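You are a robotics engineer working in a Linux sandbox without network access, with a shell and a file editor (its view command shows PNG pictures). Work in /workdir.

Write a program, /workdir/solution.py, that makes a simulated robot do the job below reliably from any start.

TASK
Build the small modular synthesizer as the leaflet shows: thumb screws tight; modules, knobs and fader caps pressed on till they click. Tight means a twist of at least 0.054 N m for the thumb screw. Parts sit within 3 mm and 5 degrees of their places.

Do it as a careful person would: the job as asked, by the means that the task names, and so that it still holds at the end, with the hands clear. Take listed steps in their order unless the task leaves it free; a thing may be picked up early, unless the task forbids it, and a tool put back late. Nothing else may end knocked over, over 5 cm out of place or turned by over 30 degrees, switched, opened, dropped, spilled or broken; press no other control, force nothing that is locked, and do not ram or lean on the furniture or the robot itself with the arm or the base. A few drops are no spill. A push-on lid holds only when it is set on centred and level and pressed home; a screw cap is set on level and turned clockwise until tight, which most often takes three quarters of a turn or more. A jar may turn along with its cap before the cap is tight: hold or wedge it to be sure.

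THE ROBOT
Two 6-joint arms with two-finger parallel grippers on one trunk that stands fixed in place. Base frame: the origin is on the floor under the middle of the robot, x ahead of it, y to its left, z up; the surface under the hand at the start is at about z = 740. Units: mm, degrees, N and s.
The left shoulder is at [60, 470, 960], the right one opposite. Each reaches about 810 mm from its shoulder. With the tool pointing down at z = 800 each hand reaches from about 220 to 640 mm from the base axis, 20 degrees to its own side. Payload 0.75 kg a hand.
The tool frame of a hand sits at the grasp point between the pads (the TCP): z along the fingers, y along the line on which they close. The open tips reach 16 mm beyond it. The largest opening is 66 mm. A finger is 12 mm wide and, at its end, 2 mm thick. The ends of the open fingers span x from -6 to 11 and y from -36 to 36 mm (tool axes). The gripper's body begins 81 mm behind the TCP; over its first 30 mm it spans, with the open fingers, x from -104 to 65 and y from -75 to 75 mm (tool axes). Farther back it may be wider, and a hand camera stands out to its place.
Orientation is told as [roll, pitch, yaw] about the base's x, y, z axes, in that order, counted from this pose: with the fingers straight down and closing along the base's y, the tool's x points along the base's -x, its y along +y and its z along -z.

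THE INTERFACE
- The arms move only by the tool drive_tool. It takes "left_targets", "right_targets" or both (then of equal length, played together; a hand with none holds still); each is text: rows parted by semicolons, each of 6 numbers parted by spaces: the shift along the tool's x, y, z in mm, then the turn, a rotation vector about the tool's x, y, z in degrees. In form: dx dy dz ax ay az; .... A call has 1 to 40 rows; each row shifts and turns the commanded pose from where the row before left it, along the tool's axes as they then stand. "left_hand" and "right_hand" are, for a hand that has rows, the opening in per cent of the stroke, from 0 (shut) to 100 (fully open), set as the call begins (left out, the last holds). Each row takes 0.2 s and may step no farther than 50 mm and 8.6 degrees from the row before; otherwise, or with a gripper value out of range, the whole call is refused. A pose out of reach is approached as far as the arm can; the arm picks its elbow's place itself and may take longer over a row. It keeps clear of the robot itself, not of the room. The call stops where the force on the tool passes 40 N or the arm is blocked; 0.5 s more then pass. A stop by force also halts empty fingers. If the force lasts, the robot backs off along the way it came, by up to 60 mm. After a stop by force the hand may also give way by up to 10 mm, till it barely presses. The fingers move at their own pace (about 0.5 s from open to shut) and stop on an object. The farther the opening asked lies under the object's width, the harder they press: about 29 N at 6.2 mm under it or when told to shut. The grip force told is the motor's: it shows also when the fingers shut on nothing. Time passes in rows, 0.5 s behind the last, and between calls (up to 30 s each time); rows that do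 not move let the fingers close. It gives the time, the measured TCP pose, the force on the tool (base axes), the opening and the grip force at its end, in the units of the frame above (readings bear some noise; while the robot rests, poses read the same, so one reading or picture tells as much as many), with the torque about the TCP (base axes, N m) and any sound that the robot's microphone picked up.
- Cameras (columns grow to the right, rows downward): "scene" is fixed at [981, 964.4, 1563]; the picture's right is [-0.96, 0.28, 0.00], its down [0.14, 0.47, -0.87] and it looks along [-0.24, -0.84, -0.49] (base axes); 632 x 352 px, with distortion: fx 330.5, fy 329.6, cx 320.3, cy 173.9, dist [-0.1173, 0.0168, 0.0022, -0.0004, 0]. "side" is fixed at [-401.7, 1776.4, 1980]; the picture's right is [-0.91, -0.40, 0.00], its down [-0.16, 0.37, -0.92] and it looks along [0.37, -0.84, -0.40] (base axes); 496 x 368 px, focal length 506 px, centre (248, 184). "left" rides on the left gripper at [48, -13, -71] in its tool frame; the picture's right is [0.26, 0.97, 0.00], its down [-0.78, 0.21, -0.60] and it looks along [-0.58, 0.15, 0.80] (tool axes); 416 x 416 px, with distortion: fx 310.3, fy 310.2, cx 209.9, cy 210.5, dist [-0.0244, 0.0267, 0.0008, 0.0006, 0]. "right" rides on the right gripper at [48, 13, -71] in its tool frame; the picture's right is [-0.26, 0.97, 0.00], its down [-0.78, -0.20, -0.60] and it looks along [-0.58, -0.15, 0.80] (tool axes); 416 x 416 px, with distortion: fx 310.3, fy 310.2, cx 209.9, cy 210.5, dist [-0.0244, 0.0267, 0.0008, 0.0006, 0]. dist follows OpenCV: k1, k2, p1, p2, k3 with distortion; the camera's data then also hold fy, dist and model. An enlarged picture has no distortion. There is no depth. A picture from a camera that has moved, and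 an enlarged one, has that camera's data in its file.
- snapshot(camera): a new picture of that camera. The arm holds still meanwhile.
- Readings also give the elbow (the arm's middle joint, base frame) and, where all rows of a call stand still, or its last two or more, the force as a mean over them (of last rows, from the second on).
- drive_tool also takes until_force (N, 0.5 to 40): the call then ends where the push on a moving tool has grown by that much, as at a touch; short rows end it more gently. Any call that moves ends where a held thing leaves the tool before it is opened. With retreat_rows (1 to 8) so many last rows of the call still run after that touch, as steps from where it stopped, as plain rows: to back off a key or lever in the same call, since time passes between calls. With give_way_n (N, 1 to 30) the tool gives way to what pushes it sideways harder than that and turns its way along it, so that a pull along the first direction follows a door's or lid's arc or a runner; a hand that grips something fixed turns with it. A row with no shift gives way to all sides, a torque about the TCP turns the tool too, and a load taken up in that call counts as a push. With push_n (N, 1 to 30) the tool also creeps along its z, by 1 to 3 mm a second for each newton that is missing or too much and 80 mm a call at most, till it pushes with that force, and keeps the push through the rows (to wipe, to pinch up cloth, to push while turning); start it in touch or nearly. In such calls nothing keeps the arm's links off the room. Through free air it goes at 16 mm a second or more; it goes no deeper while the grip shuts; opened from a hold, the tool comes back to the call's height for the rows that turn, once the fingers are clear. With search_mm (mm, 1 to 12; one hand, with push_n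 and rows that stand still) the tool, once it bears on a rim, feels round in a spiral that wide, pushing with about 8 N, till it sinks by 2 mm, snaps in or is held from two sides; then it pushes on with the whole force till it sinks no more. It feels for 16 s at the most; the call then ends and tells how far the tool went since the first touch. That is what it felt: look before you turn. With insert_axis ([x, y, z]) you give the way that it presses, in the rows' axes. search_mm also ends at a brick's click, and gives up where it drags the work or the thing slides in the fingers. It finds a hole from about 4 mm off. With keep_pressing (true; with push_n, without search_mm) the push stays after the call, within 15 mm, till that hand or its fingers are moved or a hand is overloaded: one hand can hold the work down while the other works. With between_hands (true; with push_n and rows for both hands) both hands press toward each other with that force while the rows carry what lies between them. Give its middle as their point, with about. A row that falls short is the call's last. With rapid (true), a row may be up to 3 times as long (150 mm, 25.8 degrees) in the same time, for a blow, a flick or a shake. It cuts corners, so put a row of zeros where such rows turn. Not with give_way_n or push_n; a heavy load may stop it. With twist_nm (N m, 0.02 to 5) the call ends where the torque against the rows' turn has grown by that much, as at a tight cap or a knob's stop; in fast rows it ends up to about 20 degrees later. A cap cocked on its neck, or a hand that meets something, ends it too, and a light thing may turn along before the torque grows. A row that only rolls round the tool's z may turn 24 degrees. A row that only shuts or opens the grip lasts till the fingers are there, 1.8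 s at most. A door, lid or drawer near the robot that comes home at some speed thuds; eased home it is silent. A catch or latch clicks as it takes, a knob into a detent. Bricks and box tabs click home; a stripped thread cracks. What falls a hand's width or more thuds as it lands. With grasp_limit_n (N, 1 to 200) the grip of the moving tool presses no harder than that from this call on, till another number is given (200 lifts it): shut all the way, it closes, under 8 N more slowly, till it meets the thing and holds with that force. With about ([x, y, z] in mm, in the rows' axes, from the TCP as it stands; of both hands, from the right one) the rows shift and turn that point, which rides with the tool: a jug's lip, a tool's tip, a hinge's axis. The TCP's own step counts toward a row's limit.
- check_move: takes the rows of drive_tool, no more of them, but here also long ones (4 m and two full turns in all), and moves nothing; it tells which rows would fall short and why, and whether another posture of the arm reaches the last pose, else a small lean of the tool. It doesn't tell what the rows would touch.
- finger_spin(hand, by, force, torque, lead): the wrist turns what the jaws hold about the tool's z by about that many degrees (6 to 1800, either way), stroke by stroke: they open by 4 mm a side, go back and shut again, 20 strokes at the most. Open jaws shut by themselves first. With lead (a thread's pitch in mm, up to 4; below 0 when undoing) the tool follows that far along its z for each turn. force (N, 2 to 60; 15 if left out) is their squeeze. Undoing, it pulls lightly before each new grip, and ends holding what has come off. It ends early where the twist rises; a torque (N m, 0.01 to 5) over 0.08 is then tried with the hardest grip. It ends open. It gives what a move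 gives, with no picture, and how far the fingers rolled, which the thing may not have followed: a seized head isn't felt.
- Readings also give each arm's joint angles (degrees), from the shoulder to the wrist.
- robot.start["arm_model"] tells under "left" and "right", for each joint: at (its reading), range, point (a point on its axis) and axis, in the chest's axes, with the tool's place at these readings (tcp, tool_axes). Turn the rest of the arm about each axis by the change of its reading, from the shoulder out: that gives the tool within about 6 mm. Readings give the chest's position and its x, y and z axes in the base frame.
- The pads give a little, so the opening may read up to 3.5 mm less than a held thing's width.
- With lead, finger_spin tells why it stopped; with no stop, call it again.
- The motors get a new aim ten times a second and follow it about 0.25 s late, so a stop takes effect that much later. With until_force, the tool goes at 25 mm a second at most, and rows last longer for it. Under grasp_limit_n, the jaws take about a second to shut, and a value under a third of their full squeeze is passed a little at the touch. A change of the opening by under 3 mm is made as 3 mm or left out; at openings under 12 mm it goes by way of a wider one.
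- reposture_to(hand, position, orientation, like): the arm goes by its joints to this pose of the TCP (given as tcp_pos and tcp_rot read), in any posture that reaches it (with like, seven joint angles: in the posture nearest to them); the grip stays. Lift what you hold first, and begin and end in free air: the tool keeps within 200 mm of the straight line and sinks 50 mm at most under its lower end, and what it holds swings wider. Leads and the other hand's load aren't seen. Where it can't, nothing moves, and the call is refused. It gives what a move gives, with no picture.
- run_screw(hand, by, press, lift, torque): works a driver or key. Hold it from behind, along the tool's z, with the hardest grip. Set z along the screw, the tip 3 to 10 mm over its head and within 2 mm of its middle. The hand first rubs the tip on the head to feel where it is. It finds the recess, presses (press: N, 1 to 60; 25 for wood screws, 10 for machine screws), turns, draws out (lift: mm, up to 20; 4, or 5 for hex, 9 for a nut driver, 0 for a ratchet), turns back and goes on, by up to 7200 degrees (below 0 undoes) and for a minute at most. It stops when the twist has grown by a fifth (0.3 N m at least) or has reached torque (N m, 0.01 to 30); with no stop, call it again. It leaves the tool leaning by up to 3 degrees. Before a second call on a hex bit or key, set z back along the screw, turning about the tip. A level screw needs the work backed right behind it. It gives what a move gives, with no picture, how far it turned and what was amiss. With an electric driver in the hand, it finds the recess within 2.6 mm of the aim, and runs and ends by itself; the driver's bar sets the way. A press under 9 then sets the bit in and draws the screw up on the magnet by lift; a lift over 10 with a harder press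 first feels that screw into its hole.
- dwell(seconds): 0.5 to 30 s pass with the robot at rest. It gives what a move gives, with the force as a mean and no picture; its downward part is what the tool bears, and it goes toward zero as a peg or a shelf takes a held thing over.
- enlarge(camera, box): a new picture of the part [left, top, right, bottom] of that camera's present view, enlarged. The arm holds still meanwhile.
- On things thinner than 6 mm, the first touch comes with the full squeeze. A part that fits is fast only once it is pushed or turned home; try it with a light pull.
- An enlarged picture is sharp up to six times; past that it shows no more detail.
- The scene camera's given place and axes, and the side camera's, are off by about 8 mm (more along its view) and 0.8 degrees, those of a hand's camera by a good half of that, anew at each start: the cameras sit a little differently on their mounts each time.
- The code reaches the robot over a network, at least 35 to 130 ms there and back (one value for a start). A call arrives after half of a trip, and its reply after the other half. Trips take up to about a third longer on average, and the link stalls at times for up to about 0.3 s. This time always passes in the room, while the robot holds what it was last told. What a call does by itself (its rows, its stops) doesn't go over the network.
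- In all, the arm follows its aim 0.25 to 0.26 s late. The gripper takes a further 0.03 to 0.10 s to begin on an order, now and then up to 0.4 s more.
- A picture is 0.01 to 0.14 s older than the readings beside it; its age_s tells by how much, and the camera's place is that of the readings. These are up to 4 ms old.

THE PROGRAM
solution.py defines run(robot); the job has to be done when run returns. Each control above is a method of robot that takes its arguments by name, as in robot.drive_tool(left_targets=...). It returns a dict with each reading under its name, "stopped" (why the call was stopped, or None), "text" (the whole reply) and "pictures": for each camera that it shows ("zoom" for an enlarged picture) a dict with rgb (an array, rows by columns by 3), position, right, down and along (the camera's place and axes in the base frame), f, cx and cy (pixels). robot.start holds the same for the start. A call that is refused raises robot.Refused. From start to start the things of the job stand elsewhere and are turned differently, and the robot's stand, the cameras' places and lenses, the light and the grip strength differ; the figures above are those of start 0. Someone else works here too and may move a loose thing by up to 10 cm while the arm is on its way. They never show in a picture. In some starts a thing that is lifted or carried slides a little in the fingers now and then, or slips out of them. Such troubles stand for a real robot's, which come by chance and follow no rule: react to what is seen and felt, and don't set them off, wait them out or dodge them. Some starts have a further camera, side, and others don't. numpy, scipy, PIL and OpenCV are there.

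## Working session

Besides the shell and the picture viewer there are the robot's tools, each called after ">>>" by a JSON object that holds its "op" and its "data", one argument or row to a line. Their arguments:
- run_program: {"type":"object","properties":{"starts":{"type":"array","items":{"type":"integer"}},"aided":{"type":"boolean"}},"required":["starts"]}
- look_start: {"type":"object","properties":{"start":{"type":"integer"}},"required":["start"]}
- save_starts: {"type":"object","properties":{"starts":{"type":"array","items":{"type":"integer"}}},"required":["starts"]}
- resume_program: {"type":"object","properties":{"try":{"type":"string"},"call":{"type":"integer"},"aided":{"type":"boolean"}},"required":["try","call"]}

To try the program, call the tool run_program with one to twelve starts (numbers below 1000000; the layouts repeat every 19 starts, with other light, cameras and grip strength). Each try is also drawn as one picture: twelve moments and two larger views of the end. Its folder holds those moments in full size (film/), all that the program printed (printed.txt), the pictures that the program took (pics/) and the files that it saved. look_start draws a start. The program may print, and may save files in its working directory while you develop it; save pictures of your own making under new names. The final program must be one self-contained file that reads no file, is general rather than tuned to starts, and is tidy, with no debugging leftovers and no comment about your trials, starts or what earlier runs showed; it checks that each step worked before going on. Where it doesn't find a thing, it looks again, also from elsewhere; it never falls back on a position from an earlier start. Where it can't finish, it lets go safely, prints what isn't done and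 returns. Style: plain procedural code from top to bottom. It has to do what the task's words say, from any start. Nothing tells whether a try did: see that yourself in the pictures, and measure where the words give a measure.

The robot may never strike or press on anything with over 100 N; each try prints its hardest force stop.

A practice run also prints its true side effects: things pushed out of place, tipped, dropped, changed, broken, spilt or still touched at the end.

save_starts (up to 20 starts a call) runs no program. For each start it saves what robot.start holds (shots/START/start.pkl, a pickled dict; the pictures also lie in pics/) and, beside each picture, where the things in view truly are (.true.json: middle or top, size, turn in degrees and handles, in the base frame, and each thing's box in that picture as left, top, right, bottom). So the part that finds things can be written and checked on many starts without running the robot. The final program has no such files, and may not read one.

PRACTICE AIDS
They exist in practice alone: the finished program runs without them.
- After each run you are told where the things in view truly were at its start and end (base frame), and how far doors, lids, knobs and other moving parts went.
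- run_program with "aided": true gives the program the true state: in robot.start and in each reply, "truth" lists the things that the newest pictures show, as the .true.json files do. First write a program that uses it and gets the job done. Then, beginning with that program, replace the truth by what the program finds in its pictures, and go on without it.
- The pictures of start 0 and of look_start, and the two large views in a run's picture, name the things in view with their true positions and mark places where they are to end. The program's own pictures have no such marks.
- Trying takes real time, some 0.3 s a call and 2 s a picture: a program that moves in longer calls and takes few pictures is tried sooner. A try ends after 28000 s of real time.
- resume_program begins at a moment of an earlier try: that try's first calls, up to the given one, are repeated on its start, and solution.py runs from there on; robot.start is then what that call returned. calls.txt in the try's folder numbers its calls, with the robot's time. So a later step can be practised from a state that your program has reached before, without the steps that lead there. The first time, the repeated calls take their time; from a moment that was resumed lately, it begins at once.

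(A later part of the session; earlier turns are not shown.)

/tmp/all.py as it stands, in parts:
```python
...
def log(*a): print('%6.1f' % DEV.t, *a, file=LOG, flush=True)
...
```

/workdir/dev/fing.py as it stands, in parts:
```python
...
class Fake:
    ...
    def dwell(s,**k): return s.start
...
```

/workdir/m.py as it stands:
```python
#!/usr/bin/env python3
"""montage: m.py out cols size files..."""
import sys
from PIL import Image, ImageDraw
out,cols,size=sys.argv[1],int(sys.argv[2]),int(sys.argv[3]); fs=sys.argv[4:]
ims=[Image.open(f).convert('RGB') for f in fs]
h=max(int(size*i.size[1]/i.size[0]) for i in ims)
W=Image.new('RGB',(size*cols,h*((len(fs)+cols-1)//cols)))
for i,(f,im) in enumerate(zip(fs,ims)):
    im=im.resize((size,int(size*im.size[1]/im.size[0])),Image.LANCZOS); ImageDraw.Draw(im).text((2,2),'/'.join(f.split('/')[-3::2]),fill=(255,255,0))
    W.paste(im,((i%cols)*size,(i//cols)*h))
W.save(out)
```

```bash
cd /workdir; p=runs/035_start146/pics; python3 m.py /tmp/a.png 4 416 $p/1029_zoom.png $p/1066_zoom.png $p/1075_zoom.png $p/1085_zoom.png $p/955_zoom.png $p/1218_zoom.png $p/1232_zoom.png $p/1291_zoom.png; grep -h "STROKE" runs/032_start95/log.txt | head -24 | cut -c1-110
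```

```text
 947.9 STROKE left 160.0 0 12.0 [ 0.17  0.19  4.59 -1.61 -0.3  -0.03]
 957.7 STROKE left 160.0 0 12.0 [ 0.18  0.19  4.21 -1.6  -0.32 -0.03]
 971.1 STROKE left 160.0 0 12.0 [ 0.22  0.24  3.64 -1.59 -0.29 -0.03]
 981.7 STROKE left 160.0 0 12.0 [ 0.24  0.23  3.14 -1.57 -0.29 -0.03]
 993.4 STROKE left 159.0 0 12.0 [ 0.31  0.25  2.53 -1.56 -0.27 -0.03]
1005.2 STROKE left 160.0 0 12.0 [ 0.38  0.25  1.99 -1.56 -0.26 -0.03]
1016.5 STROKE left 126.0 1 12.0 [ 0.41  0.3   1.49 -1.55 -0.24 -0.03]
1028.8 STROKE left -144.0 1 11.8 [ 0.46  0.33  1.04 -1.55 -0.21 -0.03]
1035.8 STROKE left -140.0 1 11.8 [ 0.46  0.32  0.97 -1.54 -0.18 -0.03]
1094.1 STROKE right 160.0 0 12.7 [-0.24  0.1   4.62 -3.2  -0.72 14.97]
1105.2 STROKE right 160.0 0 12.3 [-0.27  0.1   4.06 -3.19 -0.75 14.97]
1119.9 STROKE right 159.0 0 12.2 [-0.28  0.12  3.47 -3.18 -0.79 14.97]
1133.4 STROKE right 159.0 0 12.0 [-0.23  0.15  2.89 -3.15 -0.81 14.97]
1144.2 STROKE right 159.0 0 12.0 [-0.19  0.25  2.29 -3.16 -0.83 14.97]
1159.0 STROKE right 160.0 0 12.0 [-0.17  0.3   1.79 -3.14 -0.83 14.97]
1169.8 STROKE right 92.0 1 12.5 [-0.18  0.36  1.24 -3.15 -0.83 14.97]
1183.1 STROKE right -137.0 1 12.0 [-0.32  0.3   0.85 -3.12 -0.89 14.96]
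1191.9 STROKE right -138.0 1 11.8 [-0.33  0.25  0.69 -3.11 -0.93 14.96]
1456.5 STROKE right 159.0 0 12.0 [-0.17  0.11  4.79 -2.06  0.52 44.98]
1469.0 STROKE right 159.0 0 12.0 [-0.17  0.17  4.24 -2.09  0.52 44.98]
1480.9 STROKE right 159.0 0 12.0 [-0.23  0.2   3.73 -2.1   0.46 44.98]
1490.4 STROKE right 159.0 0 12.0 [-0.31  0.22  3.09 -2.11  0.42 44.98]
1503.3 STROKE right 159.0 0 12.0 [-0.32  0.22  2.57 -2.11  0.39 44.98]
1515.2 STROKE right 160.0 0 12.0 [-0.31  0.27  1.99 -2.13  0.39 44.98]
```

View /tmp/a.png

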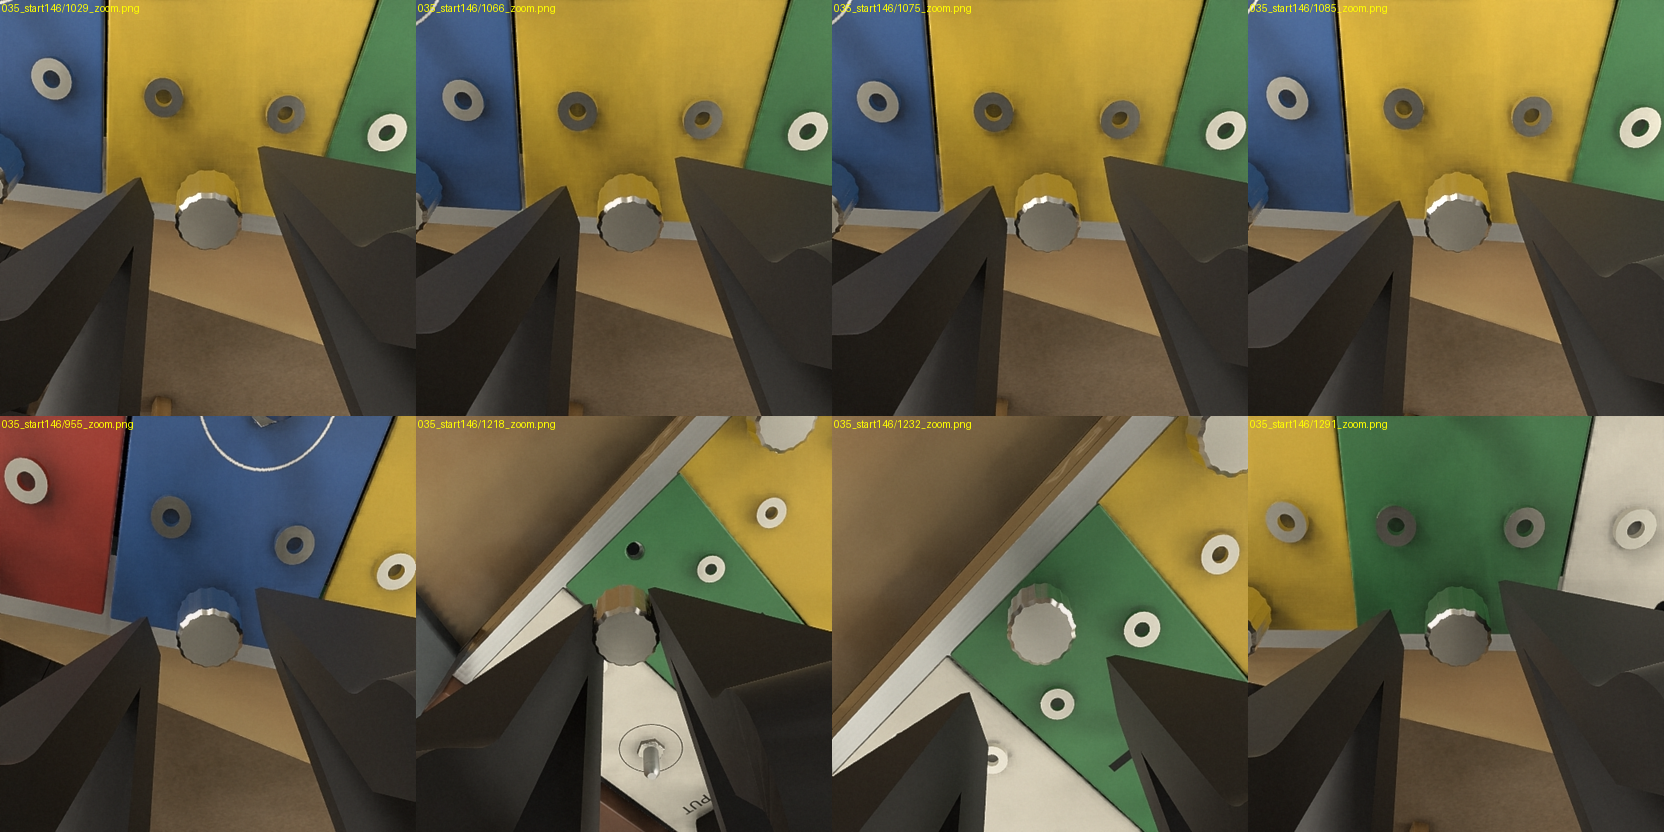

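```bash
cd /workdir; python3 - <<'EOF'
L=[l.split() for l in open('/workdir/runs/035_start146/calls.txt') if l[0].isdigit()]
t=[float(l[1]) for l in L]
s=''
for i,l in enumerate(L):
    if 1169<=int(l[0])<=1270:
        s+=(f"\n{l[0]} {l[3]} @{t[i]}: " if l[3]!='drive_tool' else f"{t[i]-t[i-1]:.1f} ")
print(s)
EOF
head -3 runs/035_start146/calls.txt; ls runs/035_start146/pics/*.png | xargs -n1 basename | sort -V | awk -F_ '$1>1228 && $1<1345' | tr '\n' ' '; p=runs/035_start146/pics;  python3 m.py /tmp/a.png 4 416 $(ls $p/*.png | sort -V | awk -F'[/_]' '$5>1268 && $5<1333')
```

```text
1169 enlarge @1680.4: 5.8 
1171 snapshot @1686.3: 1.3 1.1 1.0 1.0 1.1 0.8 
1178 enlarge @1692.7: 1.1 1.7 5.5 1.3 3.4 
1184 enlarge @1705.8: 1.1 1.0 1.3 3.4 1.2 3.4 
1191 enlarge @1717.4: 1.1 1.0 1.2 4.3 1.2 3.4 
1198 enlarge @1729.7: 1.1 1.0 1.3 3.5 1.0 3.4 
1205 enlarge @1741.2: 1.0 1.1 1.2 5.1 1.0 3.4 
1212 enlarge @1754.2: 1.0 1.1 1.0 1.2 5.7 1.0 3.4 
1220 enlarge @1768.8: 1.0 1.1 1.2 4.7 1.3 1.0 
1227 enlarge @1779.2: 1.1 1.2 1.9 1.2 1.7 1.7 
1234 snapshot @1788.1: 1.6 1.2 1.0 1.1 1.0 1.6 13.7 0.8 
1243 enlarge @1810.3: 1.3 1.2 1.1 1.0 1.0 1.0 1.1 1.0 1.0 1.9 1.8 1.8 1.0 1.7 0.8 0.8 1.2 1.9 3.2 
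1263 enlarge @1836.2: 4.0 
1265 enlarge @1840.3: 5.8 
1267 enlarge @1846.2: 6.3 0.9 
1270 enlarge @1853.5: 
1 1.1 s dwell
2 2.3 s drive_tool
3 6.0 s drive_tool
1232_zoom.png 1234_right.png 1241_zoom.png 1247_zoom.png 1255_zoom.png 1262_zoom.png 1269_zoom.png 1276_zoom.png 1284_zoom.png 1291_zoom.png 1298_right.png 1308_zoom.png 1328_zoom.png 1330_zoom.png 1332_zoom.png 1335_zoom.png 1343_zoom.png 
```

View /tmp/a.png

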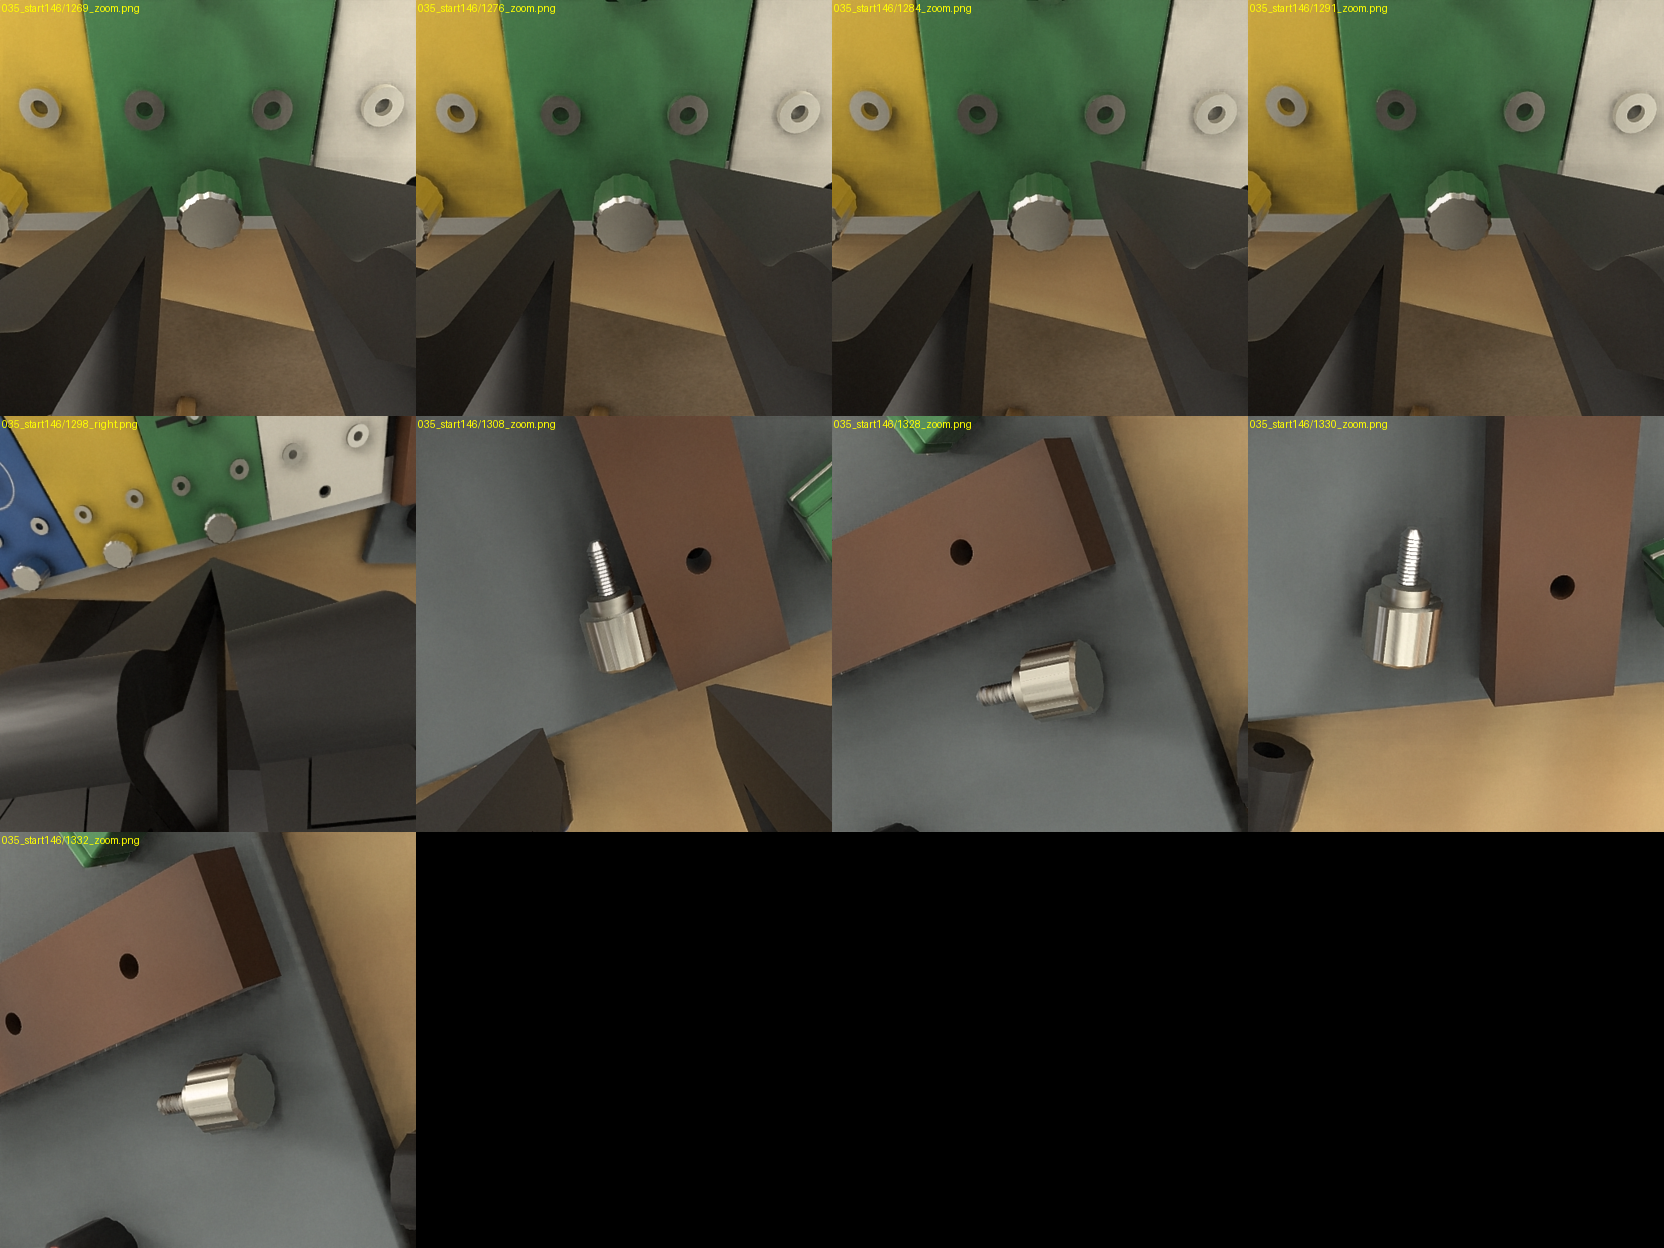

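```bash
cd /workdir; cmp solution.py final_035.py; cat > solution.py <<'EOF'
def show(tag, r):
    print(tag, r.get('time'), 'heard', r.get('heard'), 'z', r['right_tcp_pos'][2], 'F', r.get('right_mean force', r['right_ft_force']),
          'M', r['right_moment'], 'roll', r['right_joint angles'][-1], 'w', r['right_gripper_width'], r['stopped'])


def truth(robot, word):
    r = robot.snapshot(camera='right')
    print('   keys', sorted(k for k in r if 'left' not in k and 'right' not in k), 'heard', r.get('heard'))
    t = r['truth']
    for thing in (t.items() if isinstance(t, dict) else t):
        if word in str(thing):
            print('  ', str(thing)[:170])


def run(robot):
    s = robot.start
    print('START', sorted(k for k in s if 'left' not in k and 'right' not in k), 'heard', s.get('heard'))
    print([l for l in s['text'].split('\n') if not l.startswith(('left_', 'right_', 'chest'))][:6])
    r = robot.dwell(seconds=0.5)
    show('dwell', r)
    if r['time'] > 2000:
        truth(robot, 'fader')
        for _ in range(5):
            show('pull', robot.drive_tool(right_targets='0 0 -4 0 0 0; 0 0 0 0 0 0; 0 0 0 0 0 0'))
        truth(robot, 'fader')
    else:
        truth(robot, 'screw')
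        for k in range(9):
            r = robot.drive_tool(right_targets='0 0 0 0 0 4; 0 0 0 0 0 0; 0 0 0 0 0 0')
            show('roll', r)
            if abs(r['right_moment'][2]) > 0.3:
                break
        truth(robot, 'screw')
EOF
grep -h STROKE runs/0{26,27,28,29,30,31,32}_*/log.txt | python3 -c "
import sys
t=0;n=0;o=[]
for l in sys.stdin:
    w=l.split(); t+=(float(w[3])+160)/360; n=n+1 if w[4]=='1' else n
    if n==3: o.append(round(t,1)); t=n=0
print(sorted(o))"
```

```text
[0.6, 1.0, 1.9, 6.0, 6.0, 6.0, 6.0, 6.1, 6.1, 6.1, 6.1, 6.1, 6.1, 6.1, 6.1, 6.1, 6.1, 6.1, 6.1, 6.1, 6.1, 6.1, 6.1, 6.1, 6.1, 6.1, 6.1, 6.1, 6.1, 6.1, 6.1, 6.1, 6.1, 6.1, 6.1, 6.1, 6.1, 6.1, 6.1, 6.1, 6.1, 6.1, 6.1, 6.1, 6.1, 6.1, 6.1, 6.1, 6.1, 6.1, 6.1, 6.1, 6.1, 6.2, 6.2, 6.2, 6.2, 6.2, 6.2, 6.2, 6.2, 6.2, 6.2, 6.2, 6.2, 6.2, 6.2, 6.2, 6.2, 6.2, 6.2, 6.2, 6.2, 6.2, 6.2, 6.2, 6.2, 6.2, 6.2, 6.2, 6.2, 6.2, 6.2, 6.2, 6.2, 6.2, 6.2, 6.2, 6.2, 6.2, 6.2, 6.2, 6.2, 6.2, 6.2, 6.2, 6.2, 6.2, 6.2, 6.2, 6.2, 6.2, 6.2, 6.2, 6.2, 6.2, 6.2, 6.2, 6.2, 6.2, 6.2, 6.3, 6.3, 6.3, 6.3, 6.3, 6.3, 6.3, 6.3, 6.3, 6.3, 6.3, 6.3, 6.3, 6.3, 6.3, 6.3, 6.3, 6.3, 6.3, 6.3, 6.3, 6.3, 6.3, 6.3, 6.3, 6.3, 6.3, 6.3, 6.3, 6.3, 6.3, 6.3, 6.3, 6.4, 6.4, 6.4, 6.4, 6.4, 6.4, 6.4, 6.4, 6.4, 6.4, 6.4, 6.4, 6.5, 6.5, 6.5, 6.5, 6.6, 6.6, 6.6, 6.7, 6.7, 6.8, 6.9, 7.0, 7.0, 7.0, 7.0, 7.0, 7.0, 7.0, 7.1, 7.1, 7.2, 7.8]
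```

>>> {"op": "resume_program", "data": {
  "try": "035_start135",
  "call": 1576,
  "aided": true
}}

```text
start 135: the program ran to its end; ended at 2080 s after 8 calls; force stops 0; side effects: skiff mixer top0 is still touched; picture: runs/036_start135/film.png
truly, at the start (base frame, mm): small synthesizer case middle [520.0, 35.0, 762.0], turned -74.0 degrees; walnut cheek middle [538.0, -255.0, 772.0], turned 0.0 degrees; walnut cheek middle [680.0, -264.0, 768.0], turned 104.0 degrees; oscillator module middle [429.0, 328.0, 773.0], turned 1.0 degrees; filter module middle [562.0, 331.0, 773.0], turned 1.0 degrees; envelope module middle [625.0, 332.0, 773.0], turned 1.0 degrees; mixer module middle [360.0, 326.0, 773.0], turned 1.0 degrees; output module middle [498.0, 329.0, 773.0], turned 1.0 degrees; thumb screw middle [505.0, -213.0, 755.0], turned -9.0 degrees; thumb screw middle [475.0, -219.0, 763.0], turned -90.0 degrees; thumb screw middle [504.0, -249.0, 755.0], turned 54.0 degrees; thumb screw middle [475.0, -291.0, 763.0], turned -90.0 degrees; thumb screw middle [503.0, -337.0, 755.0], turned 42.0 degrees; red topped knob middle [356.0, -322.0, 757.0], turned 177.0 degrees; red topped knob middle [430.0, -284.0, 757.0], turned 42.0 degrees; blue topped knob middle [571.0, -256.0, 757.0], turned -166.0 degrees
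truly, at the end (base frame, mm): small synthesizer case middle [379.0, 18.0, 762.0], turned -88.0 degrees; walnut cheek middle [384.0, -123.0, 771.0], turned -88.0 degrees; walnut cheek middle [374.0, 159.0, 771.0], turned -88.0 degrees; oscillator module middle [375.0, 115.0, 783.0], turned -88.0 degrees; filter module middle [377.0, 62.0, 783.0], turned -87.0 degrees; envelope module middle [379.0, 13.0, 783.0], turned -88.0 degrees; mixer module middle [381.0, -36.0, 783.0], turned -88.0 degrees; output module middle [382.0, -85.0, 783.0], turned -88.0 degrees; thumb screw middle [324.0, -38.0, 788.0], turned -109.0 degrees; red topped knob middle [361.0, 115.0, 797.0], turned 133.0 degrees; red topped knob middle [395.0, 116.0, 797.0], turned -7.0 degrees; blue topped knob middle [363.0, 61.0, 797.0], turned -161.0 degrees; blue topped knob middle [397.0, 63.0, 797.0], turned 29.0 degrees; yellow topped knob middle [399.0, 14.0, 797.0], turned -4.0 degrees; white topped knob middle [386.0, -84.0, 797.0], turned -33.0 degrees; green fader cap middle [366.0, -37.0, 797.0], turned 92.0 degrees
START ['1.33 times; it has an f, cx and cy of its own', 'arm_model', 'chest axes', 'chest position', 'heard', 'pictures', 'stopped', 'text', 'time', 'truth'] heard snap
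['1.33 times; it has an f, cx and cy of its own']
dwell 2073.8 heard None z 807.6 F [-3.13, -3.81, 15.21] M [-0.36, 0.31, -0.02] roll -33.3 w 17.3 None
   keys ['pictures', 'stopped', 'taken', 'text', 'truth'] heard None
   {'name': 'green fader cap', 'centre': [368.0, -35.0, 797.0], 'size': [12.0, 18.0, 16.0], 'yaw': 92.0, 'tilt': 2, 'foot_top_z': [788.0, 805.0]}
pull 2075.1 heard None z 807.6 F [-1.3, -1.98, 11.01] M [-0.15, 0.12, -0.04] roll -33.3 w 17.3 None
pull 2076.3 heard None z 807.7 F [-0.94, -0.88, 4.98] M [0.14, -0.08, 0.01] roll -33.3 w 17.3 None
pull 2077.5 heard None z 807.8 F [0.29, 0.05, -0.32] M [0.31, -0.19, 0.05] roll -33.3 w 17.3 None
pull 2078.7 heard None z 807.8 F [4.27, 6.32, -5.46] M [0.43, -0.21, 0.05] roll -33.3 w 17.3 None
pull 2079.8 heard None z 807.7 F [4.37, 7.06, -7.2] M [0.37, -0.21, 0.01] roll -33.3 w 17.3 None
   keys ['pictures', 'stopped', 'taken', 'text', 'truth'] heard None
   {'name': 'green fader cap', 'centre': [366.0, -37.0, 797.0], 'size': [12.0, 18.0, 16.0], 'yaw': 92.0, 'tilt': 1, 'foot_top_z': [788.0, 805.0]}
```

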